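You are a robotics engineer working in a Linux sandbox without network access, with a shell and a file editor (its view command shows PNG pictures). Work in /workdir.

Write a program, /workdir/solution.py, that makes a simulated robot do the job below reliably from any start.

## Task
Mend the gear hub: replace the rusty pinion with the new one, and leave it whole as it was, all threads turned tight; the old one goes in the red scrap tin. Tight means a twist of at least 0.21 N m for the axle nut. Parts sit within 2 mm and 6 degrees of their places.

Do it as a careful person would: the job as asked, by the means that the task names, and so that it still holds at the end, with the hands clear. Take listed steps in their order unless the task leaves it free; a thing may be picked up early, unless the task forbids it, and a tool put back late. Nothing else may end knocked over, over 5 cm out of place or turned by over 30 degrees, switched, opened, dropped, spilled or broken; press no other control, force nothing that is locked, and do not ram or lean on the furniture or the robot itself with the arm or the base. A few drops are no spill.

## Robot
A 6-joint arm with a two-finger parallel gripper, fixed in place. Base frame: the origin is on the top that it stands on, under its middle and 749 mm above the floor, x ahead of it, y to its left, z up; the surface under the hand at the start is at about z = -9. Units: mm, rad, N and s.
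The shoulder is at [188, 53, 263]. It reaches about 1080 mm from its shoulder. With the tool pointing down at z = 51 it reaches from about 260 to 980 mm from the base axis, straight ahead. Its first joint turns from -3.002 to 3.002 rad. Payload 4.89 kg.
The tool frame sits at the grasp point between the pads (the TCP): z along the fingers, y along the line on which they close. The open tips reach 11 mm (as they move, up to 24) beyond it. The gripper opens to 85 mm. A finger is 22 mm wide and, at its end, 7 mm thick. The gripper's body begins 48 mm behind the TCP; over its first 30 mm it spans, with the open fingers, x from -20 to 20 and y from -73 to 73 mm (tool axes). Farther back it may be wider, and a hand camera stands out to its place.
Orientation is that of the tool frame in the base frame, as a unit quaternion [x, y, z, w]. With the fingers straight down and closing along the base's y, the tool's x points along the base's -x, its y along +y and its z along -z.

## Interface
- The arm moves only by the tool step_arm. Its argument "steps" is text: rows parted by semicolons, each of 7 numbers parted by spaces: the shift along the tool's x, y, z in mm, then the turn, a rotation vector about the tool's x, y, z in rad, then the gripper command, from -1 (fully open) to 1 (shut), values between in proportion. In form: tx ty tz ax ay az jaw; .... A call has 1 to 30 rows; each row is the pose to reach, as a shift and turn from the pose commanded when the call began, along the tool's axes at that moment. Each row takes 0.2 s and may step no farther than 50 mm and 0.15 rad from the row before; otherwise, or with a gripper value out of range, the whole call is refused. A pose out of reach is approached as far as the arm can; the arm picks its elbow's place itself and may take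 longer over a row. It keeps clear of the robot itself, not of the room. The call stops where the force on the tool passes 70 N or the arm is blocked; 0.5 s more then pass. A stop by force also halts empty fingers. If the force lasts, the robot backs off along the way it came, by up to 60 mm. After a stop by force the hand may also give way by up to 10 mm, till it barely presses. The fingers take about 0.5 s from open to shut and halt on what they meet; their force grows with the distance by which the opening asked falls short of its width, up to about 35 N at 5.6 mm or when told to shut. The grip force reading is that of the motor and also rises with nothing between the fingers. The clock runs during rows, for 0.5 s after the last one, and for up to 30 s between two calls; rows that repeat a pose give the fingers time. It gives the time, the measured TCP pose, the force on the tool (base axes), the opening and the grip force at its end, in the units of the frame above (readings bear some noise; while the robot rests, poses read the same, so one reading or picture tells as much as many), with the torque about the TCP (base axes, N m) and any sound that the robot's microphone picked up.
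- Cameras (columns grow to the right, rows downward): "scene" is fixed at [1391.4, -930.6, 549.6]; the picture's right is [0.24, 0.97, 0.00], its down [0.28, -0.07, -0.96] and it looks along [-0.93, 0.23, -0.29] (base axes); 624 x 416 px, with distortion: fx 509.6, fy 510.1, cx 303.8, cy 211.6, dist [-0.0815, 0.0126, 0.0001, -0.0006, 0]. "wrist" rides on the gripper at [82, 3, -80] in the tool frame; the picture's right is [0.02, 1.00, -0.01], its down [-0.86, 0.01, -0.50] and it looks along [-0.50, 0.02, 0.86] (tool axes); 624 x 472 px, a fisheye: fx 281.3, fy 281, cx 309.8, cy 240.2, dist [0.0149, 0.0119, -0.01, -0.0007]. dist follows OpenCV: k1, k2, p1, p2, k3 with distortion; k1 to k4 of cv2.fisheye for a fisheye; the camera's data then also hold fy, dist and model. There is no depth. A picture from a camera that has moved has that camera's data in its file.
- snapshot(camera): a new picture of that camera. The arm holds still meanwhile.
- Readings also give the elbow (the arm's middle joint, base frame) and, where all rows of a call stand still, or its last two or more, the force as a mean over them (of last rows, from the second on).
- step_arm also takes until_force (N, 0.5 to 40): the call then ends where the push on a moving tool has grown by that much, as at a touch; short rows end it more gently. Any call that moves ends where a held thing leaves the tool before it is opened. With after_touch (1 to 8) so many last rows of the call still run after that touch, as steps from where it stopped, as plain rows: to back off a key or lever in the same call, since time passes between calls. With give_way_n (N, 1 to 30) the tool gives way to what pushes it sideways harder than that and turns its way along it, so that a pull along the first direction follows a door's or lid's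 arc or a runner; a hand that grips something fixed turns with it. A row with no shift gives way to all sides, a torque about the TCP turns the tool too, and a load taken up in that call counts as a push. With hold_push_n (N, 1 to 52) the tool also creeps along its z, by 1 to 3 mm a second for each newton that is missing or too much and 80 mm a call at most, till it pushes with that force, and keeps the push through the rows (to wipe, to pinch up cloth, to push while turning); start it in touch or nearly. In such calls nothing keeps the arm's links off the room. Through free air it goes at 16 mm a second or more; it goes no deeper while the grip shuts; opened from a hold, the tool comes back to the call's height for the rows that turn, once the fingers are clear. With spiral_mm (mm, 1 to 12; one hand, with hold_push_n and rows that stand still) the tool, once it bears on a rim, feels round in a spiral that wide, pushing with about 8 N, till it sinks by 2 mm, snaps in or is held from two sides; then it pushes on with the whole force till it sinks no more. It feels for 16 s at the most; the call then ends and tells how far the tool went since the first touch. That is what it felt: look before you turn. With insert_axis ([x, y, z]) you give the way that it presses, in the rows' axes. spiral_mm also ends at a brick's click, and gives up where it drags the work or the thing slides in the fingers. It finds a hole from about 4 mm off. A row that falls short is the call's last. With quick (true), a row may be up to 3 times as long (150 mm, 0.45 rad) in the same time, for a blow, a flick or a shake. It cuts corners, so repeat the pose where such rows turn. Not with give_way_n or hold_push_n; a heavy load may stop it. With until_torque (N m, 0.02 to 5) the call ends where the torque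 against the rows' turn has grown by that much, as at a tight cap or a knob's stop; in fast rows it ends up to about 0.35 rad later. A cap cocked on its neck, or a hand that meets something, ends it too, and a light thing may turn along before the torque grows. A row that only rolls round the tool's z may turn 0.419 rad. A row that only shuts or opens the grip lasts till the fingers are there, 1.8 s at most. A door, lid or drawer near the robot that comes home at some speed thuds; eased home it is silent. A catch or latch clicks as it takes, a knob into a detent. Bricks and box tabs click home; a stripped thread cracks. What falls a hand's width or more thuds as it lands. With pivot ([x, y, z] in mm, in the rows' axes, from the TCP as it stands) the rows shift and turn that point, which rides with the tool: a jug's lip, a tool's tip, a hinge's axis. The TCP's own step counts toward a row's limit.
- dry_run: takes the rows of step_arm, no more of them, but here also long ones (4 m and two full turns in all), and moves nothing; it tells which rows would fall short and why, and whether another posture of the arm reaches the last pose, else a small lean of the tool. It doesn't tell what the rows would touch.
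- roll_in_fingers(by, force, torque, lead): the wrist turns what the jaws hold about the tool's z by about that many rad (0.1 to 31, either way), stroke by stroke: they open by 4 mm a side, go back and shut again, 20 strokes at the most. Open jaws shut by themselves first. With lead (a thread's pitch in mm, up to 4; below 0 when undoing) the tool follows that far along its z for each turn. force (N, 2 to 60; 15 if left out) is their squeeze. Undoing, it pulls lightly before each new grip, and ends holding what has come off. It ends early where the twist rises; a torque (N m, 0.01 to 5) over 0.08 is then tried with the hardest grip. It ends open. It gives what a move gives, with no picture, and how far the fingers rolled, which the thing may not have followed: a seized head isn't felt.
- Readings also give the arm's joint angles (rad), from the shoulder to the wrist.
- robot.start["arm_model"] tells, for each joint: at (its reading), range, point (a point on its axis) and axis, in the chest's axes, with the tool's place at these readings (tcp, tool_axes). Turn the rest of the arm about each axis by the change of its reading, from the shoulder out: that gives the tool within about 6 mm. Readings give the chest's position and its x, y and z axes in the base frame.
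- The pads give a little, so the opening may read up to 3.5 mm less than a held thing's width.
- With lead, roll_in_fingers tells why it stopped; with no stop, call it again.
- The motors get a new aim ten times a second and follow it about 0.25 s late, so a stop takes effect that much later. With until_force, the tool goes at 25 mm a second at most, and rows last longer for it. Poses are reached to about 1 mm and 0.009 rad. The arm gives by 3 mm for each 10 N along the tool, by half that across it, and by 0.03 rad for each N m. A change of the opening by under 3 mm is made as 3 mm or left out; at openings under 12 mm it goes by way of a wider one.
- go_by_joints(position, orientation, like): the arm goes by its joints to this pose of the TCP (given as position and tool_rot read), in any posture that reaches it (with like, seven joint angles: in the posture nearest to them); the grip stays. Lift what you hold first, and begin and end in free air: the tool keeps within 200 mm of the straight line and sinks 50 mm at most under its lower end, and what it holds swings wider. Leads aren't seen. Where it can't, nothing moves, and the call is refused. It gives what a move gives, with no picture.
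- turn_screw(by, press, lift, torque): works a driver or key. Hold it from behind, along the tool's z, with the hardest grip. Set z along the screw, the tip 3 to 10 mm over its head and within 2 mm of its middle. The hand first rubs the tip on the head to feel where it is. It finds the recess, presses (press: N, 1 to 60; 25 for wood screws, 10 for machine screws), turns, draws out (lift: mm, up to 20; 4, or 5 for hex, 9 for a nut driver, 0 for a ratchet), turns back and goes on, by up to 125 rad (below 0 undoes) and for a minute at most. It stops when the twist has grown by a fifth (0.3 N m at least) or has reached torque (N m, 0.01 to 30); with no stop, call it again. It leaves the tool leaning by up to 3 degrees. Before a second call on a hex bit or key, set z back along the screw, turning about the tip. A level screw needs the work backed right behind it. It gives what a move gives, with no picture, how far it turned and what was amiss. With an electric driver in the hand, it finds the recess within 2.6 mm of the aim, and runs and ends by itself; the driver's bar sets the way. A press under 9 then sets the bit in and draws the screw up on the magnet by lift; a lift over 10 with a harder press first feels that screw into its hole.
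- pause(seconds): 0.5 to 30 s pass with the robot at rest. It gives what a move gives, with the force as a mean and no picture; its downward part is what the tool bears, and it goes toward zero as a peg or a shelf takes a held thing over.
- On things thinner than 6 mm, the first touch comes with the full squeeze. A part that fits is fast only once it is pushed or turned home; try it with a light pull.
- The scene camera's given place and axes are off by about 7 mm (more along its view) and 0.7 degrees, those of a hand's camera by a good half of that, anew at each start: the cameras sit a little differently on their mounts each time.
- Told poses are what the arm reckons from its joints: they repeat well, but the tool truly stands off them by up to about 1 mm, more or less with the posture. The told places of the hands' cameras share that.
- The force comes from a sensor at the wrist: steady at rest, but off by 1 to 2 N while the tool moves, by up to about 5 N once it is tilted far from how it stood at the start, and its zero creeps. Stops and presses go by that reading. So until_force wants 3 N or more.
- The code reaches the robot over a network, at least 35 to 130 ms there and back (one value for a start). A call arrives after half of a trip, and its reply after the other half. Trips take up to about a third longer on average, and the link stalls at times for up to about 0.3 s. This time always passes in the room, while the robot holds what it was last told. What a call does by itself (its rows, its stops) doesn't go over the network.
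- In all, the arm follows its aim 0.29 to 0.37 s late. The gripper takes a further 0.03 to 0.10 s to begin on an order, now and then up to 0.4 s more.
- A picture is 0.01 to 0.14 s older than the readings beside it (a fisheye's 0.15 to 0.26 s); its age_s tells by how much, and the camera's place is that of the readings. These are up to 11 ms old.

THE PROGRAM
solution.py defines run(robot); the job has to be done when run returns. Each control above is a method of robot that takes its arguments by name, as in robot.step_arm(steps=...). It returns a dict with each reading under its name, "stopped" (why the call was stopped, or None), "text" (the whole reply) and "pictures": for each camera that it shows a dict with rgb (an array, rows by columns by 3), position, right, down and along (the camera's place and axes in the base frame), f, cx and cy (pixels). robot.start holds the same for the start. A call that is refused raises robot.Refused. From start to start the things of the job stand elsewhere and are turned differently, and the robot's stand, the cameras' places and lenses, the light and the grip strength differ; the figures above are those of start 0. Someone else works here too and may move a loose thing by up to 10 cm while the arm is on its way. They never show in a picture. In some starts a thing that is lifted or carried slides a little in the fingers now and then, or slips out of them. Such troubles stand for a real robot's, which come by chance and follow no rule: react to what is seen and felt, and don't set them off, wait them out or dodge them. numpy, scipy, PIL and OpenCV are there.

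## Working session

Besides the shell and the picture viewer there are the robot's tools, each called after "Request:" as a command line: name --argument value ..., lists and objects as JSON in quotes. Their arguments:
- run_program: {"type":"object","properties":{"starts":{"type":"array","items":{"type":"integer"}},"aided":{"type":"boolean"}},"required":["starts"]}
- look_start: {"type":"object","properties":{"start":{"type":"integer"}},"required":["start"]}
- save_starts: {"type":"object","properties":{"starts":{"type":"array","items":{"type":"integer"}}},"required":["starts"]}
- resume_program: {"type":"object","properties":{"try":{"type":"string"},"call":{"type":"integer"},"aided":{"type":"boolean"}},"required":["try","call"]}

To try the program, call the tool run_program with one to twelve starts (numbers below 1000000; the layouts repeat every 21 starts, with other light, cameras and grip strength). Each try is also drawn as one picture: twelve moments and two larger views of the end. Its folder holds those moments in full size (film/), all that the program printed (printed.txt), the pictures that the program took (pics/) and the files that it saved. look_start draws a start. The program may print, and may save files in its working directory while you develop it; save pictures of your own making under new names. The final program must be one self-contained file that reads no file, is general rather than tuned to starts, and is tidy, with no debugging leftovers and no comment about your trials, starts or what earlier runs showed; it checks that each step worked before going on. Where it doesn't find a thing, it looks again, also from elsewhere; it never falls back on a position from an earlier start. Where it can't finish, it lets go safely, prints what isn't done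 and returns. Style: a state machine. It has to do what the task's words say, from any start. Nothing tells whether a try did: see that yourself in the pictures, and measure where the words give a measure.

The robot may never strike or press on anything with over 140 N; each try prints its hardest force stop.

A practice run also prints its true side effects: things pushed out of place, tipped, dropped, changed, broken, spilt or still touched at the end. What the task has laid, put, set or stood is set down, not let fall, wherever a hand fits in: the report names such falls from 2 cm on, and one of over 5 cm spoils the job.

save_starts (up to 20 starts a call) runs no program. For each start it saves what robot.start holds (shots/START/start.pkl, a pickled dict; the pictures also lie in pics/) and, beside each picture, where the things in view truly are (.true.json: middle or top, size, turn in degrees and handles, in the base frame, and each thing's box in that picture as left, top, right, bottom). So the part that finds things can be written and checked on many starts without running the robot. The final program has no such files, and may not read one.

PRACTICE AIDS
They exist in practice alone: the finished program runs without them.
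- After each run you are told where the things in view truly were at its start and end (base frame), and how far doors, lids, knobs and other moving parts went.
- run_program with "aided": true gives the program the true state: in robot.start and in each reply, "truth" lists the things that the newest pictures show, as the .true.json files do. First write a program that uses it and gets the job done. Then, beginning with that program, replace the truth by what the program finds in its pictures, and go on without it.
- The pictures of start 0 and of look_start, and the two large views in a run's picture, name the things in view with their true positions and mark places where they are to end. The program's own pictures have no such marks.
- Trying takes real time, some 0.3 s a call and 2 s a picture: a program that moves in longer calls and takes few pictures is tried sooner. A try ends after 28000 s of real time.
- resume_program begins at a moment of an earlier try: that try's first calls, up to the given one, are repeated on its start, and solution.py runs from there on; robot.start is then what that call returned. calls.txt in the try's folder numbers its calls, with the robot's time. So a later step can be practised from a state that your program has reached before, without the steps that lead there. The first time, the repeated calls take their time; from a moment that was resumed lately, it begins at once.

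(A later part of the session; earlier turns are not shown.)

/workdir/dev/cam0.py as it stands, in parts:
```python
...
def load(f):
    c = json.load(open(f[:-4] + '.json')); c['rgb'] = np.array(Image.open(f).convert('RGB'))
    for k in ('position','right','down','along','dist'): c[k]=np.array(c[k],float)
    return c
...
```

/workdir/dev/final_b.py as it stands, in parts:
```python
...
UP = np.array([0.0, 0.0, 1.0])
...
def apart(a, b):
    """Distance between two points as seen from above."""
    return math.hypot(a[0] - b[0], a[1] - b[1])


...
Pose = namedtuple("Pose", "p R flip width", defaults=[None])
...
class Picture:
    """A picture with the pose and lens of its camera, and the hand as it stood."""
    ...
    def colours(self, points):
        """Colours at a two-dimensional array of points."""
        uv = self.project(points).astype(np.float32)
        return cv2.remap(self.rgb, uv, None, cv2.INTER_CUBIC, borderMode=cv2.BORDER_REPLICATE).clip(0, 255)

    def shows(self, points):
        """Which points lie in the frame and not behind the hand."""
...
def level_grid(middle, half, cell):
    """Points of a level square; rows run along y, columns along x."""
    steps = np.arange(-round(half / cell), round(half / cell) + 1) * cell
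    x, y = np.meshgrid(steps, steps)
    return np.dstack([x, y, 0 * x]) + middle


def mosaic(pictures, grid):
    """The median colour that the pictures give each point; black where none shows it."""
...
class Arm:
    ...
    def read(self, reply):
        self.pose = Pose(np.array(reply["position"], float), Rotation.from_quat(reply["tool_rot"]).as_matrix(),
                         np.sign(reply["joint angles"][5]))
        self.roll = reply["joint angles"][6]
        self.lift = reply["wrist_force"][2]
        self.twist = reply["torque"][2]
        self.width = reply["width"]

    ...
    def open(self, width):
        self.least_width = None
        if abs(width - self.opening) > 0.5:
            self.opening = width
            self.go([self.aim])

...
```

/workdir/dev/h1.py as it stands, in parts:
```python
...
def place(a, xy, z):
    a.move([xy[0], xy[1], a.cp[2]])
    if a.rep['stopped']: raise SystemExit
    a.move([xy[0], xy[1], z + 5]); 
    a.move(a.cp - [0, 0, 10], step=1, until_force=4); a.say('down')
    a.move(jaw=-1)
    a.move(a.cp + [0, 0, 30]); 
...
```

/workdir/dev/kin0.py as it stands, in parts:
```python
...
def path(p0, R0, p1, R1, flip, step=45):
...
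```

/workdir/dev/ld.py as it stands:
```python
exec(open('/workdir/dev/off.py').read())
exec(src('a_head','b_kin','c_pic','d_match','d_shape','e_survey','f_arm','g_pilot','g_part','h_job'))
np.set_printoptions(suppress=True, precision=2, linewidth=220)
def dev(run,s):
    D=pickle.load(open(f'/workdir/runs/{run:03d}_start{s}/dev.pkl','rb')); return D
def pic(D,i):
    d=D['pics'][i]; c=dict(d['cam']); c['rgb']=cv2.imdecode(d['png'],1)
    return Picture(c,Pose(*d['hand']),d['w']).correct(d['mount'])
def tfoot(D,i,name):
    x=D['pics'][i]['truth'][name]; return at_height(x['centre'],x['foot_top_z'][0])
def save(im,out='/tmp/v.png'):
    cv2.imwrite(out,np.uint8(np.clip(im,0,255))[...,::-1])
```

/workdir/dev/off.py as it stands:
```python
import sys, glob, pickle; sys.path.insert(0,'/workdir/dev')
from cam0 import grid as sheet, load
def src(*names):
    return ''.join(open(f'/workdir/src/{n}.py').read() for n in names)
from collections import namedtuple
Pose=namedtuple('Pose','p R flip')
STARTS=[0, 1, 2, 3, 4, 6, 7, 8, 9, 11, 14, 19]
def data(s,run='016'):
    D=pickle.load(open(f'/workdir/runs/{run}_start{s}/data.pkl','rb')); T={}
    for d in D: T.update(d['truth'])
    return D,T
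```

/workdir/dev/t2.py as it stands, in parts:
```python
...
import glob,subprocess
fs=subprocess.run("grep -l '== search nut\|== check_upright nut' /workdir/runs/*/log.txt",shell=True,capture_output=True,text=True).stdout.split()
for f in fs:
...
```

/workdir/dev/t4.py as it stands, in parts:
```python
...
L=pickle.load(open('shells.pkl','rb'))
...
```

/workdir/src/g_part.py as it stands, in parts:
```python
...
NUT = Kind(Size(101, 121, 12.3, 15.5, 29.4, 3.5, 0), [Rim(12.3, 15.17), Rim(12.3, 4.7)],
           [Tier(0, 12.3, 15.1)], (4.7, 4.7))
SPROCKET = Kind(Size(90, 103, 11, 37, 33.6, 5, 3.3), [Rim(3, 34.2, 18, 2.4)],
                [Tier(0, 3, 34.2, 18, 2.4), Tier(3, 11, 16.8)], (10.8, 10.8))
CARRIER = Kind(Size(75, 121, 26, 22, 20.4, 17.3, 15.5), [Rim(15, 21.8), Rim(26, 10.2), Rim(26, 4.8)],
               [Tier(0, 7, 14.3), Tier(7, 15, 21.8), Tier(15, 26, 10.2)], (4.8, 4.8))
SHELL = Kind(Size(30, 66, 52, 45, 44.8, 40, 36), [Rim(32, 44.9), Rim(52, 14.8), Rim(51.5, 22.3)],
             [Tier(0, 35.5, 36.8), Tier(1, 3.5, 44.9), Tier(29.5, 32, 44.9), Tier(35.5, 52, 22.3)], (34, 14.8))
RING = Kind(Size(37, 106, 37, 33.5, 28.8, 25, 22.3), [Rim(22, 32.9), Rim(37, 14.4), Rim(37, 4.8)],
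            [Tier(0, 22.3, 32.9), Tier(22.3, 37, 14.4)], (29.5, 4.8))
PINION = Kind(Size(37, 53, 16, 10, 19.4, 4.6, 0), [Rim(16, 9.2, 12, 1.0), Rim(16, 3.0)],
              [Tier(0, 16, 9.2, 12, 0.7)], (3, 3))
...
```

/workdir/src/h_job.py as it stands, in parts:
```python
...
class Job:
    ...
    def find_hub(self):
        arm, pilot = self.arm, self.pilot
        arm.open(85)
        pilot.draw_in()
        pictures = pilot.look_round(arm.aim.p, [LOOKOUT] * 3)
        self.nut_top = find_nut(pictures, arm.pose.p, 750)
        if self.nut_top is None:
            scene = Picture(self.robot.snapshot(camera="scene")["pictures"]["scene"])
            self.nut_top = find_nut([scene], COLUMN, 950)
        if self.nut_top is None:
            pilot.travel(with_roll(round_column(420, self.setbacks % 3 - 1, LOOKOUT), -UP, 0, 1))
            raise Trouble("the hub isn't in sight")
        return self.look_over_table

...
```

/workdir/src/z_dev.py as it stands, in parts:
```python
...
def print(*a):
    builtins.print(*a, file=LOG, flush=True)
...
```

Request:
run_program --starts '[2012,2013,2014,2015,2016,2017,2018,2019,2020,2021,2025,2030]' --aided false

```text
start 2012: the program ran to its end; ended at 772 s after 455 calls; force stops 0; side effects: none; picture: runs/038_start2012/film.png
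truly, at the start (base frame, mm): hub holder middle [220.0, 402.0, 53.0], turned -118.0 degrees; new pinion middle [254.0, 170.0, 4.0], turned 54.0 degrees; hub shell middle [220.0, 402.0, 49.0], turned -118.0 degrees; sprocket middle [220.0, 402.0, 89.0], turned -118.0 degrees; axle nut middle [220.0, 402.0, 101.0], turned -118.0 degrees; hub scrap top [318.0, 599.0, -4.0], turned -110.0 degrees; red scrap tin middle [318.0, 599.0, 6.0], turned -110.0 degrees; green spares dish middle [250.0, 195.0, -2.0], turned -94.0 degrees; leaflet middle [565.0, 667.0, 122.0], turned -98.0 degrees
truly, at the end (base frame, mm): hub holder middle [220.0, 402.0, 53.0], turned -118.0 degrees; hub shell middle [219.0, 403.0, 49.0], turned -118.0 degrees; sprocket middle [220.0, 403.0, 89.0], turned -118.0 degrees; axle nut middle [220.0, 402.0, 101.0], turned -117.0 degrees; rusty pinion middle [318.0, 601.0, 4.0], turned -120.0 degrees; hub scrap top [318.0, 599.0, -4.0], turned -110.0 degrees; green spares dish middle [250.0, 195.0, -2.0], turned -94.0 degrees; red scrap tin middle [318.0, 599.0, 6.0], turned -110.0 degrees
truly, parts that move: reamer turns from 0 (shut) to 360 (open) degrees: 0 at the start, 0 to 0 on the way, 0 at the end
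The hub is mended: new pinion in, nut tight, the rusty pinion in the tin.

start 2013: the program ran to its end; ended at 788 s after 435 calls; force stops 0; side effects: none; picture: runs/038_start2013/film.png
truly, at the start (base frame, mm): hub holder middle [144.0, 466.0, 57.0], turned -93.0 degrees; new pinion middle [202.0, 225.0, 4.0], turned -163.0 degrees; hub shell middle [144.0, 466.0, 53.0], turned -93.0 degrees; sprocket carrier middle [144.0, 466.0, 87.0], turned -93.0 degrees; sprocket middle [144.0, 466.0, 96.0], turned -93.0 degrees; axle nut middle [144.0, 466.0, 109.0], turned -93.0 degrees; hub scrap top [157.0, 689.0, -5.0], turned -86.0 degrees; orange half middle [674.0, 542.0, 173.0], turned -33.0 degrees; leaflet middle [403.0, 779.0, 119.0], turned -101.0 degrees; orange dish middle [713.0, 543.0, 158.0], turned 2.0 degrees; red scrap tin middle [157.0, 689.0, 5.0], turned -86.0 degrees; orange half middle [753.0, 545.0, 173.0], turned 37.0 degrees
truly, at the end (base frame, mm): hub holder middle [144.0, 466.0, 57.0], turned -93.0 degrees; hub shell middle [144.0, 466.0, 53.0], turned -94.0 degrees; sprocket carrier middle [143.0, 466.0, 87.0], turned -93.0 degrees; sprocket middle [144.0, 466.0, 96.0], turned -94.0 degrees; axle nut middle [144.0, 466.0, 109.0], turned -40.0 degrees; rusty pinion middle [157.0, 690.0, 3.0], turned -90.0 degrees; hub scrap top [157.0, 689.0, -5.0], turned -86.0 degrees; red scrap tin middle [157.0, 689.0, 5.0], turned -86.0 degrees; green spares dish middle [200.0, 238.0, -3.0], turned -92.0 degrees; leaflet middle [403.0, 779.0, 119.0], turned -101.0 degrees
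The hub is mended: new pinion in, nut tight, the rusty pinion in the tin.

start 2014: the program ran to its end; ended at 1294 s after 685 calls; force stops 0; side effects: none; picture: runs/038_start2014/film.png
truly, at the start (base frame, mm): hub holder middle [341.0, -58.0, 61.0], turned -153.0 degrees; new pinion middle [150.0, -230.0, 7.0], turned 174.0 degrees; hub shell middle [341.0, -58.0, 56.0], turned -153.0 degrees; sprocket middle [341.0, -58.0, 100.0], turned -153.0 degrees; axle nut middle [341.0, -58.0, 112.0], turned -153.0 degrees; hub scrap top [527.0, -103.0, -1.0], turned -171.0 degrees
truly, at the end (base frame, mm): hub holder middle [341.0, -58.0, 61.0], turned -153.0 degrees; hub shell middle [342.0, -57.0, 56.0], turned -152.0 degrees; sprocket middle [342.0, -58.0, 100.0], turned -153.0 degrees; axle nut middle [341.0, -58.0, 112.0], turned 50.0 degrees; rusty pinion middle [528.0, -105.0, 7.0], turned -148.0 degrees; hub scrap top [528.0, -107.0, -1.0], turned -168.0 degrees; red scrap tin middle [528.0, -107.0, 9.0], turned -168.0 degrees; green spares dish middle [170.0, -219.0, 0.0], turned 172.0 degrees
truly, parts that move: reamer turns from 0 (shut) to 360 (open) degrees: 0 at the start, 0 to 0 on the way, 0 at the end
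lift: the part left the fingers
check_seat: the new pinion doesn't sit right
fit: the part left the fingers
grasp: the fingers met something on their way to the carrier
grasp: the fingers met something on their way to the carrier
grasp: the fingers met something on their way to the carrier
park: the part left the fingers
The hub is mended: new pinion in, nut tight, the rusty pinion in the tin.

start 2015: the program ran to its end; ended at 777 s after 446 calls; force stops 0; side effects: none; picture: runs/038_start2015/film.png
truly, at the start (base frame, mm): hub holder middle [312.0, 480.0, 58.0], turned -91.0 degrees; new pinion middle [278.0, 237.0, 8.0], turned 153.0 degrees; hub shell middle [312.0, 480.0, 54.0], turned -91.0 degrees; sprocket middle [312.0, 480.0, 94.0], turned -91.0 degrees; axle nut middle [312.0, 480.0, 106.0], turned 81.0 degrees; hub scrap top [319.0, 638.0, 0.0], turned -93.0 degrees; red scrap tin middle [319.0, 638.0, 11.0], turned -93.0 degrees
truly, at the end (base frame, mm): hub holder middle [312.0, 480.0, 58.0], turned -91.0 degrees; hub shell middle [312.0, 481.0, 54.0], turned -91.0 degrees; sprocket middle [313.0, 480.0, 94.0], turned -93.0 degrees; axle nut middle [312.0, 480.0, 106.0], turned 95.0 degrees; rusty pinion middle [320.0, 639.0, 9.0], turned -90.0 degrees; hub scrap top [319.0, 638.0, 0.0], turned -93.0 degrees; red scrap tin middle [319.0, 638.0, 11.0], turned -93.0 degrees; green spares dish middle [268.0, 253.0, 2.0], turned -99.0 degrees; leaflet middle [568.0, 763.0, 124.0], turned -103.0 degrees
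grasp: the fingers closed to 0 mm, not to 21 mm
The hub is mended: new pinion in, nut tight, the rusty pinion in the tin.

start 2016: the program ran to its end; ended at 730 s after 432 calls; force stops 0; side effects: none; picture: runs/038_start2016/film.png
truly, at the start (base frame, mm): hub holder middle [128.0, -559.0, 53.0], turned 106.0 degrees; new pinion middle [40.0, -396.0, 3.0], turned -83.0 degrees; hub shell middle [128.0, -559.0, 49.0], turned 106.0 degrees; sprocket carrier middle [128.0, -559.0, 82.0], turned 106.0 degrees; sprocket middle [128.0, -559.0, 90.0], turned 106.0 degrees; axle nut middle [128.0, -559.0, 103.0], turned -88.0 degrees; hub scrap top [292.0, -665.0, -5.0], turned 111.0 degrees; orange half middle [-155.0, -905.0, 172.0], turned -173.0 degrees; orange dish middle [-183.0, -930.0, 158.0], turned -138.0 degrees; green spares dish middle [46.0, -389.0, -4.0], turned 113.0 degrees; red scrap tin middle [292.0, -665.0, 6.0], turned 111.0 degrees; orange half middle [-210.0, -955.0, 172.0], turned -102.0 degrees; leaflet middle [229.0, -906.0, 116.0], turned 135.0 degrees
truly, at the end (base frame, mm): hub holder middle [128.0, -559.0, 53.0], turned 106.0 degrees; hub shell middle [128.0, -559.0, 49.0], turned 106.0 degrees; sprocket carrier middle [128.0, -558.0, 82.0], turned 105.0 degrees; sprocket middle [128.0, -559.0, 90.0], turned 106.0 degrees; axle nut middle [128.0, -559.0, 102.0], turned 16.0 degrees; rusty pinion middle [291.0, -666.0, 3.0], turned 120.0 degrees; hub scrap top [292.0, -665.0, -5.0], turned 111.0 degrees; green spares dish middle [46.0, -389.0, -4.0], turned 113.0 degrees; red scrap tin middle [292.0, -665.0, 6.0], turned 111.0 degrees; leaflet middle [229.0, -906.0, 116.0], turned 135.0 degrees
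The hub is mended: new pinion in, nut tight, the rusty pinion in the tin.

start 2017: the program ran to its end; ended at 1816 s after 790 calls; force stops 0; side effects: none; picture: runs/038_start2017/film.png
truly, at the start (base frame, mm): hub holder middle [322.0, -155.0, 57.0], turned -138.0 degrees; new pinion middle [84.0, -243.0, 9.0], turned -60.0 degrees; hub shell middle [322.0, -155.0, 53.0], turned -138.0 degrees; sprocket middle [322.0, -155.0, 93.0], turned -138.0 degrees; axle nut middle [322.0, -155.0, 105.0], turned 20.0 degrees; hub scrap top [541.0, -159.0, 1.0], turned -174.0 degrees; red scrap tin middle [541.0, -159.0, 11.0], turned -174.0 degrees; green spares dish middle [96.0, -242.0, 3.0], turned 166.0 degrees; leaflet middle [699.0, -415.0, 126.0], turned -161.0 degrees; orange half middle [416.0, -701.0, 179.0], turned -122.0 degrees
truly, at the end (base frame, mm): 
park: the part left the fingers
park: the part left the fingers
search: the new pinion isn't in sight
search: the new pinion isn't in sight
locate: the thing looked for isn't in sight
search: the new pinion isn't in sight
locate: the thing looked for isn't in sight
search: the new pinion isn't in sight
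locate: the thing looked for isn't in sight
search: the new pinion isn't in sight
locate: the thing looked for isn't in sight
grasp: the fingers closed to 0 mm, not to 16 mm
Not done: new pinion to the hub; gear ring to the hub; shell to the hub; carrier to the hub; sprocket to the hub; nut to the hub

start 2018: the program ran to its end; ended at 759 s after 435 calls; force stops 0; side effects: none; picture: runs/038_start2018/film.png
truly, at the start (base frame, mm): hub holder middle [430.0, -61.0, 59.0], turned -108.0 degrees; new pinion middle [246.0, -110.0, 6.0], turned -29.0 degrees; hub shell middle [430.0, -61.0, 54.0], turned -108.0 degrees; sprocket middle [430.0, -61.0, 96.0], turned -108.0 degrees; axle nut middle [430.0, -61.0, 110.0], turned -12.0 degrees; hub scrap top [592.0, 89.0, -2.0], turned -152.0 degrees; reamer middle [479.0, -613.0, 328.0], turned to 0.0 degrees (shut 0.0, open 360.0); citrus press middle [484.0, -610.0, 282.0], turned 120.0 degrees; press arm middle [445.0, -632.0, 550.0], turned to 74.8 degrees (shut 0.0, open 75.0); orange half middle [718.0, -397.0, 176.0], turned -95.0 degrees; orange dish middle [736.0, -428.0, 162.0], turned -60.0 degrees; orange half middle [755.0, -460.0, 176.0], turned -25.0 degrees
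truly, at the end (base frame, mm): hub holder middle [430.0, -61.0, 59.0], turned -108.0 degrees; hub shell middle [430.0, -61.0, 54.0], turned -107.0 degrees; sprocket middle [430.0, -60.0, 96.0], turned -107.0 degrees; axle nut middle [430.0, -61.0, 109.0], turned 69.0 degrees; rusty pinion middle [592.0, 90.0, 6.0], turned -90.0 degrees; hub scrap top [592.0, 89.0, -2.0], turned -152.0 degrees; green spares dish middle [238.0, -105.0, 0.0], turned -162.0 degrees; red scrap tin middle [592.0, 89.0, 9.0], turned -152.0 degrees; leaflet middle [795.0, -33.0, 121.0], turned -157.0 degrees; orange half middle [718.0, -397.0, 176.0], turned -95.0 degrees
truly, parts that move: reamer turns from 0 (shut) to 360 (open) degrees: 0 at the start, 0 to 0 on the way, 0 at the end; press arm turns from 0 (shut) to 75 (open) degrees: 74.8 at the start, 74.8 to 74.8 on the way, 74.8 at the end; timer start button slides from 0 (shut) to 3 (open) mm: -0 at the start, -0 to -0 on the way, -0 at the end
The hub is mended: new pinion in, nut tight, the rusty pinion in the tin.

start 2019: the program ran to its end; ended at 791 s after 421 calls; force stops 0; side effects: none; picture: runs/038_start2019/film.png
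truly, at the start (base frame, mm): hub holder middle [371.0, -13.0, 61.0], turned -104.0 degrees; new pinion middle [184.0, -93.0, 9.0], turned 41.0 degrees; hub shell middle [371.0, -13.0, 56.0], turned -104.0 degrees; sprocket middle [371.0, -13.0, 99.0], turned -104.0 degrees; axle nut middle [371.0, -13.0, 112.0], turned -14.0 degrees; hub scrap top [275.0, 211.0, 0.0], turned -92.0 degrees; leaflet middle [702.0, 97.0, 126.0], turned -150.0 degrees
truly, at the end (base frame, mm): hub holder middle [371.0, -13.0, 61.0], turned -104.0 degrees; hub shell middle [371.0, -13.0, 56.0], turned -105.0 degrees; sprocket middle [371.0, -13.0, 99.0], turned -105.0 degrees; axle nut middle [371.0, -13.0, 111.0], turned 83.0 degrees; rusty pinion middle [276.0, 213.0, 9.0], turned -60.0 degrees; hub scrap top [275.0, 211.0, 0.0], turned -92.0 degrees; green spares dish middle [176.0, -107.0, 2.0], turned -122.0 degrees; red scrap tin middle [275.0, 211.0, 11.0], turned -92.0 degrees; leaflet middle [702.0, 97.0, 126.0], turned -150.0 degrees; orange half middle [703.0, -267.0, 179.0], turned -77.0 degrees
The hub is mended: new pinion in, nut tight, the rusty pinion in the tin.

start 2020: the program ran to its end; ended at 819 s after 438 calls; force stops 0; side effects: none; picture: runs/038_start2020/film.png
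truly, at the start (base frame, mm): hub holder middle [151.0, 398.0, 55.0], turned -78.0 degrees; new pinion middle [216.0, 226.0, 6.0], turned -161.0 degrees; hub shell middle [151.0, 398.0, 51.0], turned -78.0 degrees; sprocket carrier middle [151.0, 398.0, 83.0], turned -78.0 degrees; sprocket middle [151.0, 398.0, 91.0], turned -78.0 degrees; axle nut middle [151.0, 398.0, 104.0], turned 140.0 degrees; hub scrap top [152.0, 649.0, -2.0], turned -108.0 degrees; reamer middle [756.0, 241.0, 329.0], turned to 0.0 degrees (shut 0.0, open 360.0); citrus press middle [755.0, 247.0, 283.0], turned -175.0 degrees; green spares dish middle [210.0, 229.0, 0.0], turned -104.0 degrees; orange half middle [662.0, 550.0, 175.0], turned -30.0 degrees; orange dish middle [701.0, 553.0, 162.0], turned 5.0 degrees; orange t-shirt middle [298.0, -66.0, 31.0], its own corners (two of the hem, then the upper outer ends) [[231.0, -60.0, -4.0], [296.0, -46.0, -4.0], [322.0, -132.0, 15.0], [239.0, -13.0, -5.0]], the middle of its top edge [396.0, -97.0, -4.0], 15% lying open
truly, at the end (base frame, mm): hub holder middle [151.0, 398.0, 55.0], turned -78.0 degrees; hub shell middle [151.0, 398.0, 51.0], turned -77.0 degrees; sprocket carrier middle [151.0, 398.0, 83.0], turned -82.0 degrees; sprocket middle [151.0, 398.0, 91.0], turned -78.0 degrees; axle nut middle [151.0, 398.0, 103.0], turned -55.0 degrees; rusty pinion middle [152.0, 650.0, 6.0], turned -47.0 degrees; hub scrap top [152.0, 649.0, -2.0], turned -108.0 degrees; green spares dish middle [210.0, 229.0, 0.0], turned -104.0 degrees; red scrap tin middle [152.0, 649.0, 8.0], turned -108.0 degrees
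truly, parts that move: reamer turns from 0 (shut) to 360 (open) degrees: 0 at the start, 0 to 0 on the way, 0 at the end; press arm turns from 0 (shut) to 75 (open) degrees: 74.8 at the start, 74.8 to 74.8 on the way, 74.8 at the end
lift: the part left the fingers
lift: the part left the fingers
lift: the part left the fingers
The hub is mended: new pinion in, nut tight, the rusty pinion in the tin.

start 2021: the program ran to its end; ended at 810 s after 472 calls; force stops 0; side effects: none; picture: runs/038_start2021/film.png
truly, at the start (base frame, mm): hub holder middle [468.0, -188.0, 52.0], turned -159.0 degrees; new pinion middle [288.0, -173.0, 4.0], turned 10.0 degrees; hub shell middle [468.0, -188.0, 48.0], turned -159.0 degrees; sprocket middle [468.0, -188.0, 87.0], turned -159.0 degrees; axle nut middle [468.0, -188.0, 99.0], turned 123.0 degrees; hub scrap top [631.0, -121.0, -4.0], turned -157.0 degrees
truly, at the end (base frame, mm): hub holder middle [468.0, -188.0, 52.0], turned -159.0 degrees; hub shell middle [468.0, -188.0, 48.0], turned -160.0 degrees; sprocket middle [468.0, -188.0, 87.0], turned -161.0 degrees; axle nut middle [468.0, -188.0, 99.0], turned 170.0 degrees; rusty pinion middle [632.0, -124.0, 4.0], turned -150.0 degrees; hub scrap top [631.0, -121.0, -4.0], turned -157.0 degrees; red scrap tin middle [631.0, -121.0, 7.0], turned -157.0 degrees; green spares dish middle [280.0, -178.0, -2.0], turned -166.0 degrees; leaflet middle [701.0, -365.0, 118.0], turned -169.0 degrees
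truly, parts that move: reamer turns from 0 (shut) to 360 (open) degrees: -0 at the start, -0 to -0 on the way, -0 at the end
check_seat: the new pinion doesn't sit right
grasp: the fingers closed to 0 mm, not to 29 mm
lift: the part left the fingers
The hub is mended: new pinion in, nut tight, the rusty pinion in the tin.

start 2025: the program ran to its end; ended at 798 s after 463 calls; force stops 0; side effects: none; picture: runs/038_start2025/film.png
truly, at the start (base frame, mm): hub holder middle [258.0, 592.0, 54.0], turned 27.0 degrees; new pinion middle [463.0, 594.0, 2.0], turned -82.0 degrees; hub shell middle [258.0, 592.0, 50.0], turned 27.0 degrees; sprocket carrier middle [258.0, 592.0, 83.0], turned 27.0 degrees; sprocket middle [258.0, 592.0, 92.0], turned 27.0 degrees; axle nut middle [258.0, 592.0, 104.0], turned 27.0 degrees; hub scrap top [330.0, 410.0, -6.0], turned -99.0 degrees; red scrap tin middle [330.0, 410.0, 5.0], turned -99.0 degrees; green spares dish middle [462.0, 573.0, -4.0], turned 62.0 degrees
truly, at the end (base frame, mm): hub holder middle [258.0, 592.0, 54.0], turned 27.0 degrees; hub shell middle [259.0, 591.0, 50.0], turned 27.0 degrees; sprocket middle [258.0, 591.0, 92.0], turned 26.0 degrees; axle nut middle [258.0, 592.0, 104.0], turned 16.0 degrees; rusty pinion middle [328.0, 410.0, 2.0], turned 120.0 degrees; hub scrap top [330.0, 410.0, -6.0], turned -99.0 degrees; red scrap tin middle [330.0, 410.0, 5.0], turned -99.0 degrees; green spares dish middle [462.0, 573.0, -4.0], turned 62.0 degrees; leaflet middle [-79.0, 480.0, 118.0], turned 45.0 degrees; orange half middle [-52.0, 861.0, 172.0], turned 50.0 degrees; orange dish middle [-49.0, 898.0, 157.0], turned 85.0 degrees
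truly, parts that move: reamer turns from 0 (shut) to 360 (open) degrees: -0 at the start, -0 to -0 on the way, -0 at the end
The hub is mended: new pinion in, nut tight, the rusty pinion in the tin.

start 2030: the program ran to its end; ended at 817 s after 472 calls; force stops 0; side effects: none; picture: runs/038_start2030/film.png
truly, at the start (base frame, mm): hub holder middle [305.0, 492.0, 58.0], turned 46.0 degrees; new pinion middle [427.0, 634.0, 9.0], turned 130.0 degrees; hub shell middle [305.0, 492.0, 54.0], turned 46.0 degrees; sprocket middle [305.0, 492.0, 94.0], turned 46.0 degrees; axle nut middle [305.0, 492.0, 105.0], turned 46.0 degrees; hub scrap top [125.0, 369.0, 1.0], turned 23.0 degrees; red scrap tin middle [125.0, 369.0, 12.0], turned 23.0 degrees; leaflet middle [-140.0, 420.0, 127.0], turned 55.0 degrees; orange half middle [-109.0, 831.0, 180.0], turned 97.0 degrees; green spares dish middle [431.0, 656.0, 3.0], turned 43.0 degrees
truly, at the end (base frame, mm): hub holder middle [305.0, 492.0, 58.0], turned 46.0 degrees; hub shell middle [305.0, 492.0, 54.0], turned 46.0 degrees; sprocket middle [305.0, 493.0, 94.0], turned 46.0 degrees; axle nut middle [305.0, 492.0, 105.0], turned -158.0 degrees; rusty pinion middle [124.0, 370.0, 9.0], turned 60.0 degrees; hub scrap top [125.0, 369.0, 1.0], turned 23.0 degrees; green spares dish middle [431.0, 656.0, 3.0], turned 43.0 degrees; red scrap tin middle [125.0, 369.0, 12.0], turned 23.0 degrees
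The hub is mended: new pinion in, nut tight, the rusty pinion in the tin.
```

View /workdir/runs/038_start2017/film.png

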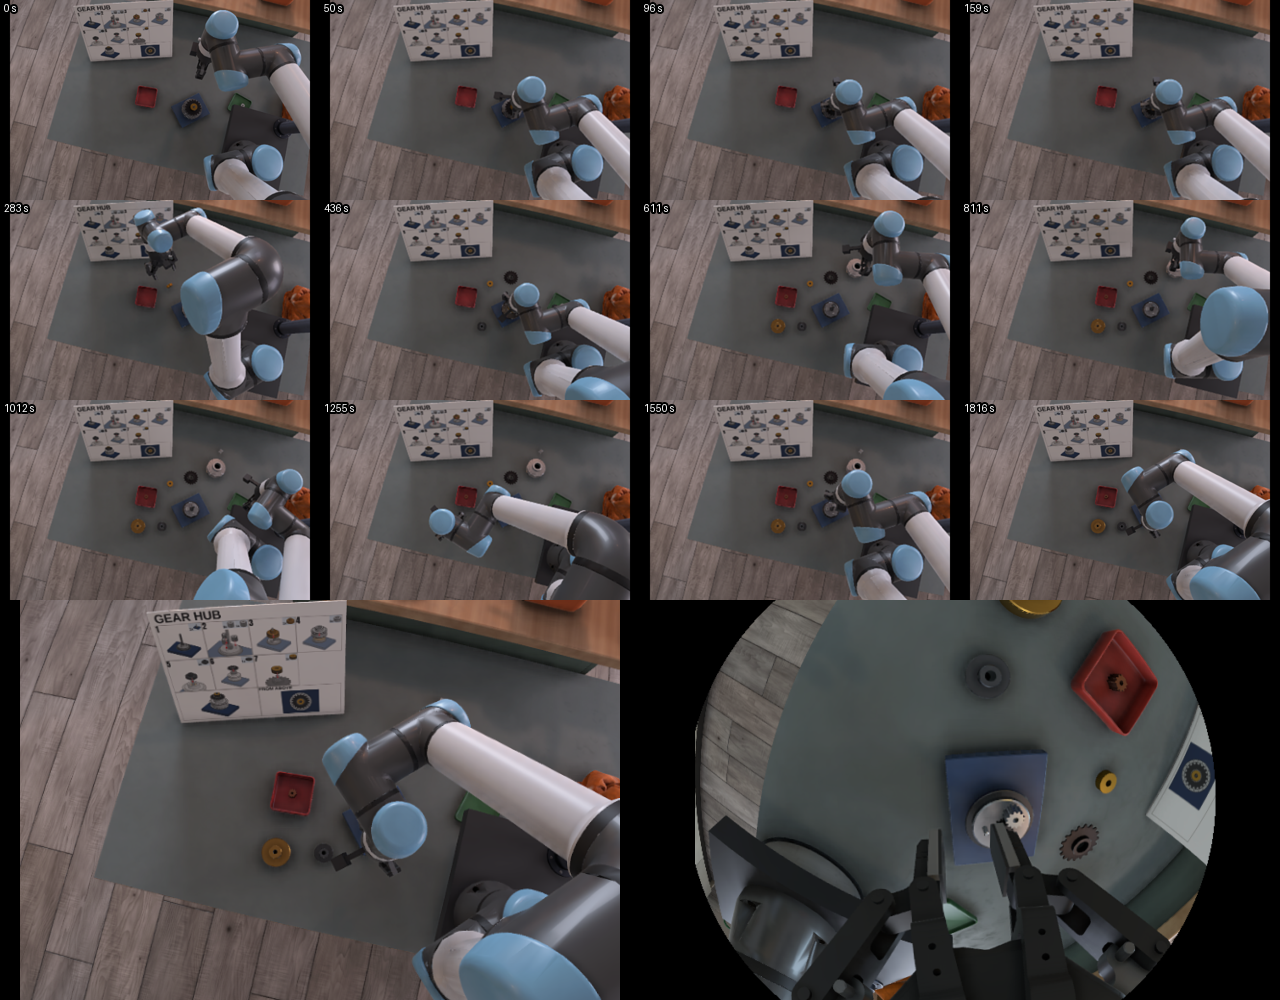

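```bash
cd /workdir; cmp solution.py dev/final_b.py; cd runs/038_start2017; python3 - <<'E'
import numpy as np,glob,json,os
n=lambda f:int(os.path.basename(f).split('_')[0])
fs=sorted(glob.glob('pics/*_wrist.png'),key=n)
print(len(fs)); print(json.load(open(fs[30][:-4]+'.json')).keys())
print('; '.join('%d %s'%(n(f),np.round(json.load(open(f[:-4]+'.json'))['position']).astype(int).tolist()) for f in fs[16:100]))
E
```

```text
269
dict_keys(['position', 'right', 'down', 'along', 'f', 'cx', 'cy', 'fy', 'dist', 'model', 'age_s'])
61 [329, -151, 244]; 145 [333, -148, 205]; 148 [475, -230, 205]; 150 [488, -141, 240]; 152 [332, -148, 206]; 155 [392, -200, 434]; 157 [402, -136, 485]; 159 [366, -85, 435]; 161 [303, -74, 485]; 163 [250, -112, 434]; 166 [240, -175, 484]; 168 [278, -228, 434]; 170 [341, -237, 484]; 172 [493, -311, 205]; 175 [381, -280, 205]; 177 [411, -168, 205]; 179 [524, -199, 205]; 182 [405, -107, 290]; 184 [275, -73, 290]; 186 [241, -202, 290]; 188 [323, -249, 290]; 201 [454, -265, 235]; 212 [531, -255, 205]; 214 [449, -172, 205]; 216 [367, -255, 205]; 218 [449, -337, 205]; 222 [324, -161, 244]; 235 [365, -304, 234]; 244 [322, -162, 244]; 260 [427, -33, 234]; 270 [475, -118, 211]; 272 [359, -86, 211]; 274 [391, 30, 211]; 277 [507, -1, 212]; 280 [330, -150, 244]; 294 [243, -395, 233]; 304 [329, -150, 244]; 319 [538, -26, 234]; 328 [535, -149, 249]; 330 [324, -148, 244]; 346 [440, -163, 162]; 353 [541, -171, 249]; 355 [320, -161, 244]; 357 [86, -245, 180]; 370 [139, -430, 236]; 375 [82, -412, 200]; 377 [112, -521, 199]; 379 [222, -491, 200]; 381 [192, -382, 199]; 386 [394, -199, 432]; 388 [403, -135, 483]; 390 [367, -85, 434]; 392 [304, -73, 483]; 394 [252, -111, 432]; 396 [241, -174, 483]; 398 [279, -226, 434]; 400 [342, -236, 484]; 402 [286, -469, 200]; 404 [207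, -390, 200]; 406 [287, -310, 199]; 409 [366, -389, 199]; 411 [137, -323, 234]; 413 [83, -232, 216]; 415 [6, -288, 236]; 417 [183, -241, 234]; 420 [552, 79, 197]; 422 [632, -1, 197]; 424 [472, -1, 197]; 426 [552, -81, 198]; 428 [340, -105, 214]; 430 [393, -14, 233]; 432 [344, -1, 233]; 434 [336, -102, 214]; 437 [232, -154, 284]; 439 [324, -247, 284]; 441 [324, -62, 283]; 443 [416, -155, 283]; 445 [152, -371, 200]; 447 [82, -491, 201]; 451 [191, -520, 201]; 453 [233, -404, 235]; 455 [394, -199, 434]; 457 [403, -134, 483]; 459 [367, -84, 433]
```

```bash
cd /workdir/runs/038_start2017; python3 - <<'E'
import cv2,numpy as np
ims=[cv2.resize(cv2.imread('pics/%03d_wrist.png'%k),(499,378)) for k in (357,370,375,377,379,381,386,402,406)]
cv2.imwrite('/tmp/v.png',np.vstack([np.hstack(ims[i:i+3]) for i in (0,3,6)]))
E
ls pics | grep png | head -20 | tr '\n' ' '
```

```text
000_scene.png 000_wrist.png 004_wrist.png 007_wrist.png 010_wrist.png 012_wrist.png 014_wrist.png 017_wrist.png 019_wrist.png 022_wrist.png 024_wrist.png 026_wrist.png 029_wrist.png 033_wrist.png 035_wrist.png 038_wrist.png 040_wrist.png 061_wrist.png 145_wrist.png 148_wrist.png 
```

View /tmp/v.png

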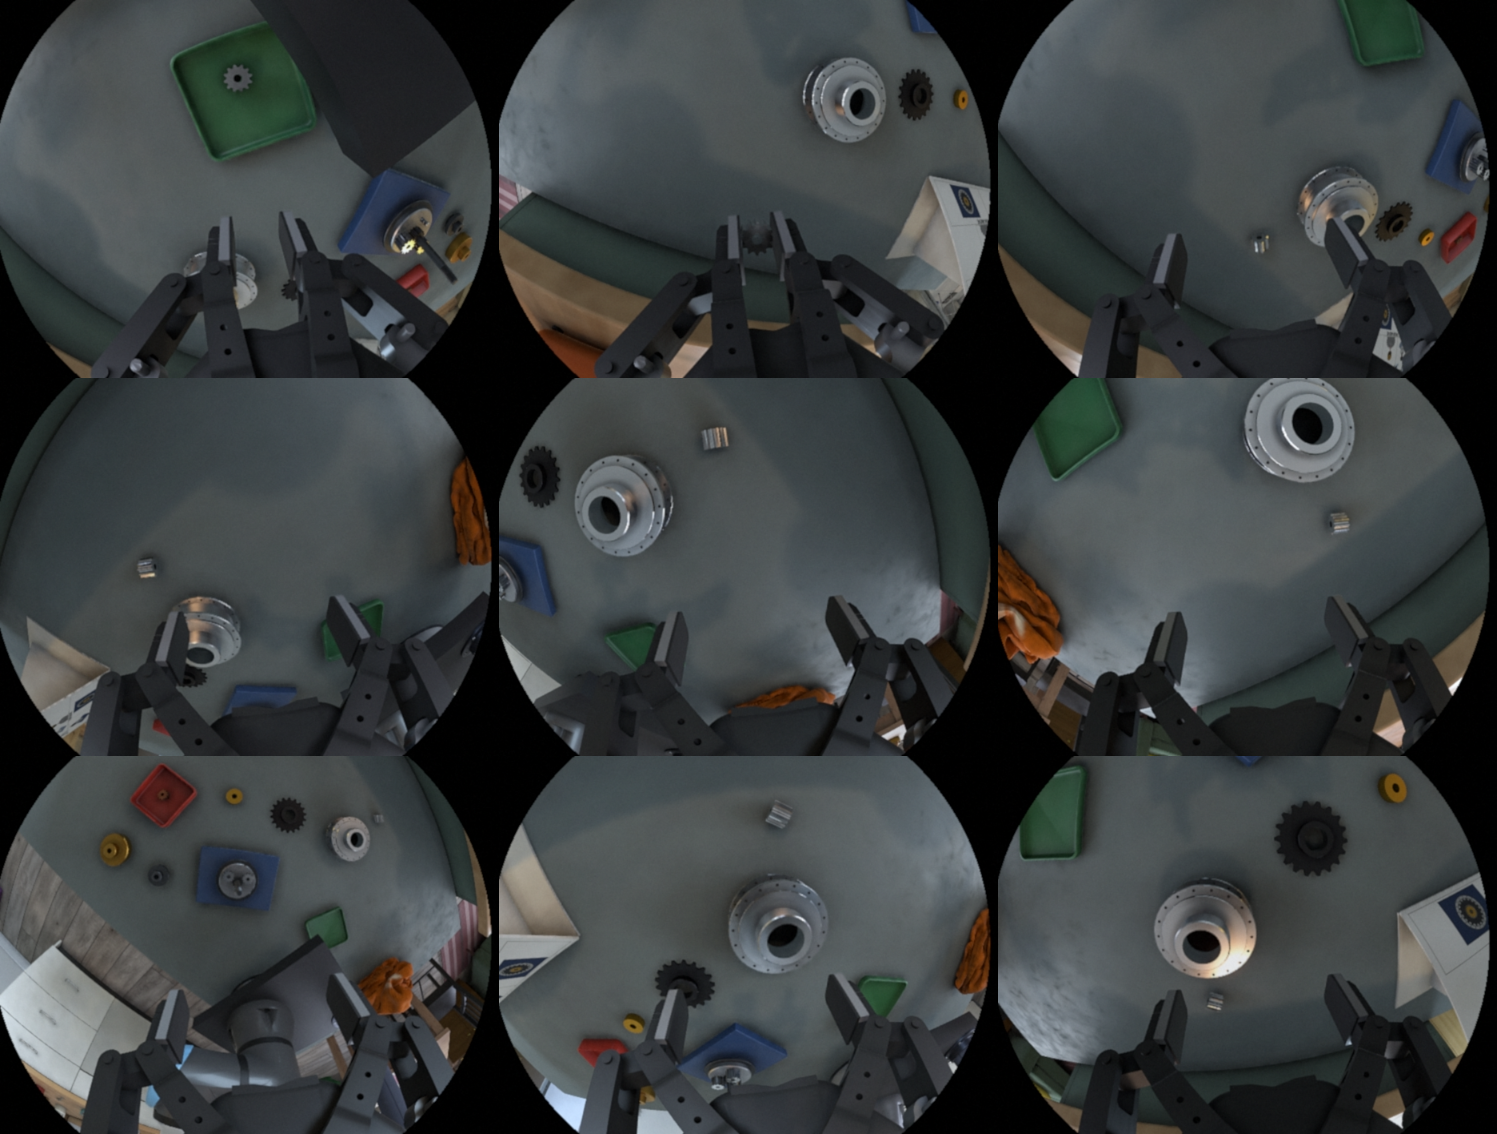

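```bash
cd /workdir/dev && cat > lp.py <<'E'
import json,glob,os
_A=np.array([[0.02,1.0,-0.01],[-0.86,0.01,-0.5],[-0.5,0.02,0.86]]).T
def rpic(run,s,k,w=85):
    f=f'/workdir/runs/{run:03d}_start{s}/pics/{k:03d}_wrist'
    d=json.load(open(f+'.json')); d['rgb']=cv2.imread(f+'.png')[...,::-1]
    ax=np.column_stack([d['right'],d['down'],d['along']]); R=Rotation.from_matrix(ax@np.linalg.inv(_A)).as_matrix()
    return Picture(d,Pose(np.array(d['position'])-R@[82,3,-80],R,1),w)
E
cat > t5.py <<'E'
exec(open('ld.py').read()); exec(open('lp.py').read())
P=lambda ks:[rpic(38,2017,k) for k in ks]
for k in (12,14,17,19,22,24,26,29): print(k,rpic(38,2017,k).place.round())
before=P((12,14,17,19,22,24,26,29)); after=P(range(386,401,2))
hub=np.array([322,-155,-4.])
grid = level_grid(hub + 10 * UP, 560, 2.0)
gaps = []
for old, new in zip(before, after):
    gap = cv2.GaussianBlur(np.log((new.colours(grid) + 20) / (old.colours(grid) + 20)), (0, 0), 1.0)
    shown = old.shows(grid) & new.shows(grid)
    gap = np.linalg.norm(gap - np.median(gap[shown], axis=0), axis=-1)
    gaps.append(cv2.GaussianBlur(gap * shown, (0, 0), 1.5))
change = np.sort(gaps, axis=0)[len(gaps) // 2]
near=np.linalg.norm((grid-[245,-480,0])[...,:2],axis=-1)<30
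i=np.unravel_index((change*near).argmax(),near.shape); print(grid[i],change[i],[round(float(g[i]),2) for g in gaps])
save(np.hstack([mosaic(after,grid)*1.4,np.dstack([change*800]*3)]))
E
python3 t5.py
```

```text
12 [ 393. -200.  434.]
14 [ 403. -136.  484.]
17 [366. -85. 435.]
19 [302. -74. 484.]
22 [ 251. -112.  434.]
24 [ 240. -175.  484.]
26 [ 278. -227.  435.]
29 [ 341. -237.  484.]
[ 252. -479.    6.] 0.46232945 [0.46, 0.33, 0.1, 0.54, 0.52, 0.49, 0.0, 0.0]
```

View /tmp/v.png

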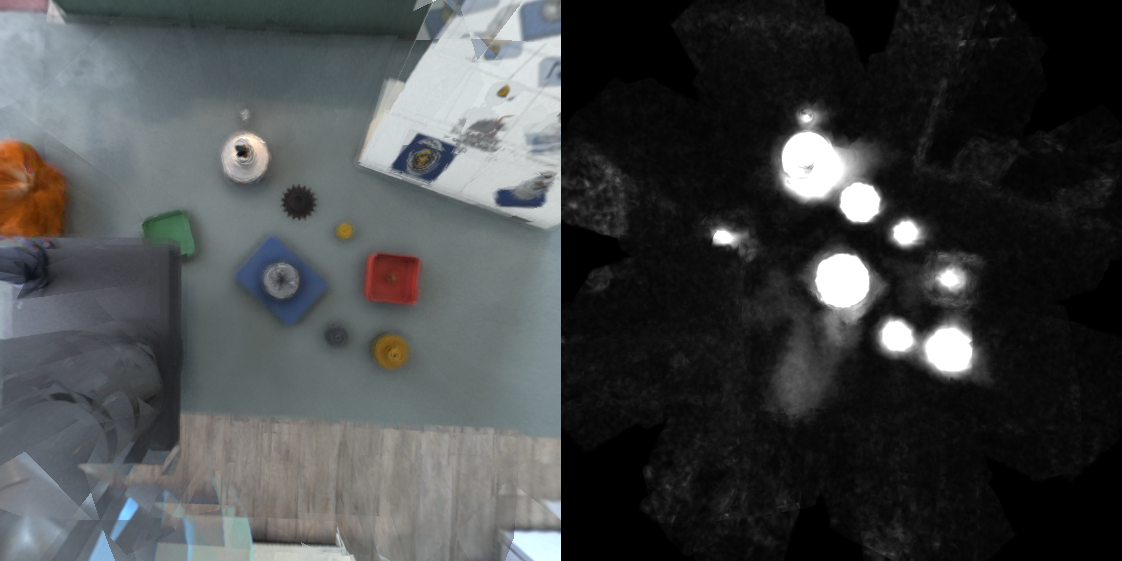

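```bash
cd /workdir/dev && cat > t6.py <<'E'
exec(open('ld.py').read()); exec(open('lp.py').read())
from multiprocessing import Pool
NAMES = {'nut': ('axle nut',NUT), 'sprocket': ('sprocket',SPROCKET), 'carrier': ('sprocket carrier',CARRIER), 'shell': ('hub shell',SHELL), 'gear ring': ('gear ring',RING), 'rusty pinion': ('rusty pinion',PINION), 'new pinion': ('new pinion',PINION)}
def cmap(before,after,hub):
    grid = level_grid(hub + 10 * UP, 560, 2.0)
    gaps = []
    for old, new in zip(before, after):
        gap = cv2.GaussianBlur(np.log((new.colours(grid) + 20) / (old.colours(grid) + 20)), (0, 0), 1.0)
        shown = old.shows(grid) & new.shows(grid)
        gap = np.linalg.norm(gap - np.median(gap[shown], axis=0), axis=-1)
        gaps.append(cv2.GaussianBlur(gap * shown, (0, 0), 1.5))
    return np.sort(gaps, axis=0)[len(gaps) // 2].astype(np.float32)
def one(f):
    cv2.setNumThreads(1)
    try: D=pickle.load(open(f,'rb'))
    except Exception: return []
    ps=D['pics']; sv=[i for i,p in enumerate(ps) if p['state']=='look_over_table'][-8:]
    out=[];i=0;last=None
    if len(sv)<8: return []
    while i<len(ps)-8:
        if ps[i]['state'].startswith('search') and all(np.linalg.norm(ps[i+k]['hand'][0]-ps[sv[k]]['hand'][0])<4 for k in range(8)):
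            name=ps[i]['state'][7:]; T={}
            for k in range(8): T.update(ps[i+k]['truth'])
            x=T.get(NAMES[name][0])
            if x and abs(x['centre'][2])<60 and (last is None or apart(last,x['centre'])>10):
                last=x['centre']; hub=D['hub']
                posts=[(hub,45*D['scale'],121)]+[(np.array(T[n]['centre'],float),k.size.radius*D['scale'],k.size.height) for m,(n,k) in NAMES.items() if m!=name and n in T]
                out.append((f.split('/')[3],name,NAMES[name][1].size.radius,hub,posts,np.array(x['centre'],float),cmap([pic(D,k) for k in sv],[pic(D,i+k) for k in range(8)],hub)))
            i+=8
        else: i+=1
    return out[:4]
fs=[f for f in sorted(glob.glob('/workdir/runs/0[23]*/dev.pkl')) if '== search' in open(f.replace('dev.pkl','log.txt')).read()]
with Pool(4) as p: L=sum(p.map(one,fs,1),[])
P=lambda ks:[rpic(38,2017,k) for k in ks]
hub=np.array([322,-155,-4.]); at=lambda u,v:hub+[2*(u-280),2*(v-280),0]
posts=[(hub,45,121),(at(246,160),45,52),(at(298,202),37,11),(at(344,231),15.5,12),(at(391,278),10,16),(at(336,336),22,26),(at(389,350),33.5,37)]
L.append(('2017','new pinion',10,hub,posts,np.array([252,-481,6.]),cmap(P((12,14,17,19,22,24,26,29)),P(range(386,401,2)),hub)))
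pickle.dump(L,open('changes.pkl','wb')); print(len(L))
E
nproc; time timeout 570 python3 t6.py
```

```text
2
47
real	0m29.885s
user	0m45.935s
sys	0m9.759s
```

```bash
cd /workdir/dev && cat > t7.py <<'E'
exec(open('ld.py').read())
L=pickle.load(open('changes.pkl','rb'))
def old(change,grid,taken,girth):
    for foot, radius, _ in taken:
        change[np.linalg.norm((grid - foot)[..., :2], axis=-1) < radius + 12] = 0
    labels, count = ndimage.label(change > 0.16)
    index = np.arange(count) + 1
    weights = ndimage.sum(change - 0.16, labels, index)
    return [(np.average(grid[labels == k], 0, change[labels == k] - 0.16),0) for k in index[np.argsort(-weights)][:8] if weights[k - 1] > 1]
def new(change,grid,taken,girth):
    def distance(point): return np.linalg.norm((grid - point)[..., :2], axis=-1)
    change = ndimage.white_tophat(change, round(girth) + 10)
    for foot, radius, _ in taken:
        change[distance(foot) < radius + 12] = 0
    places = []
    while len(places) < 8 and change.max() > 0.1:
        patch = (change > 0.4 * change.max()) & (distance(grid.reshape(-1, 3)[change.argmax()]) < 2 * girth)
        places.append((grid[patch].mean(0),change.max()))
        change[ndimage.binary_dilation(patch, iterations=10)] = 0
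    return places
for run,name,g,hub,posts,true,ch in L:
    grid = level_grid(hub + 10 * UP, 560, 2.0); o=[]
    for f in (old,new):
        ps=f(ch.copy(),grid,posts,g); k=[i for i,p in enumerate(ps) if apart(p[0],true)<g+15]
        o.append('%d/%d e%.0f'%(k[0],len(ps),apart(ps[k[0]][0],true)) if k else 'MISS/%d'%len(ps))
    print(run[:3],run[9:],name[:8],'d%.0f'%apart(true,hub),*o,np.round([p[1] for p in ps[:3]],2))
E
python3 t7.py
```

```text
020 10 new pini d281 7/8 e13 0/8 e11 [0.95 0.81 0.63]
020 11 sprocket d209 0/8 e1 0/8 e1 [1.97 0.52 0.51]
021 8 rusty pi d20 MISS/8 MISS/8 [0.53 0.38 0.34]
022 21 carrier d81 0/8 e4 0/8 e1 [0.97 0.49 0.43]
022 21 gear rin d112 0/8 e34 0/8 e5 [1.48 0.44 0.39]
022 21 gear rin d377 0/8 e10 0/8 e10 [1.01 0.46 0.39]
022 26 nut d172 0/8 e4 0/8 e3 [0.7  0.41 0.33]
022 26 nut d218 0/8 e2 0/8 e2 [0.85 0.59 0.33]
022 29 carrier d238 0/8 e28 0/8 e6 [1.11 0.68 0.66]
022 31 nut d143 2/8 e2 0/8 e1 [1.03 0.75 0.71]
022 31 nut d160 3/8 e3 0/8 e1 [0.98 0.77 0.77]
022 33 gear rin d179 MISS/8 0/8 e9 [1.6  1.03 0.99]
022 35 nut d162 MISS/8 0/8 e4 [0.87 0.68 0.66]
022 37 nut d162 0/8 e3 0/8 e4 [1.41 0.51 0.48]
022 37 sprocket d156 0/8 e27 0/8 e3 [2.13 1.37 0.53]
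022 37 rusty pi d125 MISS/8 MISS/8 [1.32 1.25 0.84]
022 37 new pini d176 1/8 e7 1/8 e2 [1.21 1.06 0.94]
022 38 carrier d107 1/8 e4 0/8 e3 [1.46 0.89 0.85]
023 16 sprocket d122 0/8 e1 0/8 e1 [1.87 0.91 0.9 ]
023 18 new pini d129 4/8 e13 2/8 e13 [0.66 0.54 0.53]
023 18 shell d354 0/8 e10 0/8 e18 [1.36 0.81 0.61]
023 22 new pini d245 2/8 e5 0/8 e4 [1.52 0.71 0.65]
023 22 new pini d245 2/8 e1 0/8 e5 [1.56 0.67 0.66]
023 24 new pini d138 3/8 e18 2/8 e17 [0.62 0.55 0.53]
023 32 shell d174 0/7 e18 0/8 e3 [2.34 0.81 0.74]
023 32 shell d400 0/8 e6 0/8 e21 [0.76 0.48 0.42]
023 33 carrier d225 1/8 e31 0/8 e12 [1.33 1.29 1.13]
023 33 new pini d343 MISS/8 MISS/8 [1.27 1.   0.94]
023 37 nut d153 0/8 e4 0/8 e3 [1.47 0.55 0.53]
024 18 gear rin d153 0/8 e10 0/8 e11 [2.26 0.53 0.52]
024 18 shell d185 0/8 e6 0/8 e5 [2.52 0.8  0.74]
024 18 shell d285 0/8 e8 0/8 e10 [2.18 0.83 0.81]
024 22 nut d348 0/8 e14 0/8 e7 [1.23 0.66 0.63]
024 24 shell d185 0/8 e25 0/8 e14 [1.3  0.71 0.57]
024 32 gear rin d116 0/8 e7 0/8 e2 [1.1  0.41 0.4 ]
033 1042 gear rin d368 0/8 e8 0/8 e17 [1.86 0.9  0.69]
033 1042 gear rin d399 0/8 e7 0/8 e15 [1.66 0.9  0.61]
033 121 nut d166 0/8 e2 0/8 e2 [1.41 0.57 0.45]
035 1012 gear rin d208 0/8 e4 0/8 e16 [2.31 1.22 1.03]
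035 1043 gear rin d392 0/8 e10 0/8 e19 [2.4  0.76 0.75]
035 1048 gear rin d279 0/8 e7 0/8 e6 [1.28 0.91 0.46]
035 160 gear rin d409 0/8 e11 0/8 e1 [1.75 0.89 0.8 ]
036 1030 gear rin d384 0/8 e13 0/8 e19 [2.19 1.   0.85]
036 1110 gear rin d261 0/8 e7 0/8 e17 [1.82 0.98 0.78]
036 1110 gear rin d274 0/8 e11 0/8 e13 [1.86 0.98 0.88]
036 160 gear rin d143 0/8 e21 0/8 e8 [1.6  0.9  0.84]
201  new pini d333 3/8 e6 2/8 e2 [0.7  0.37 0.37]
```

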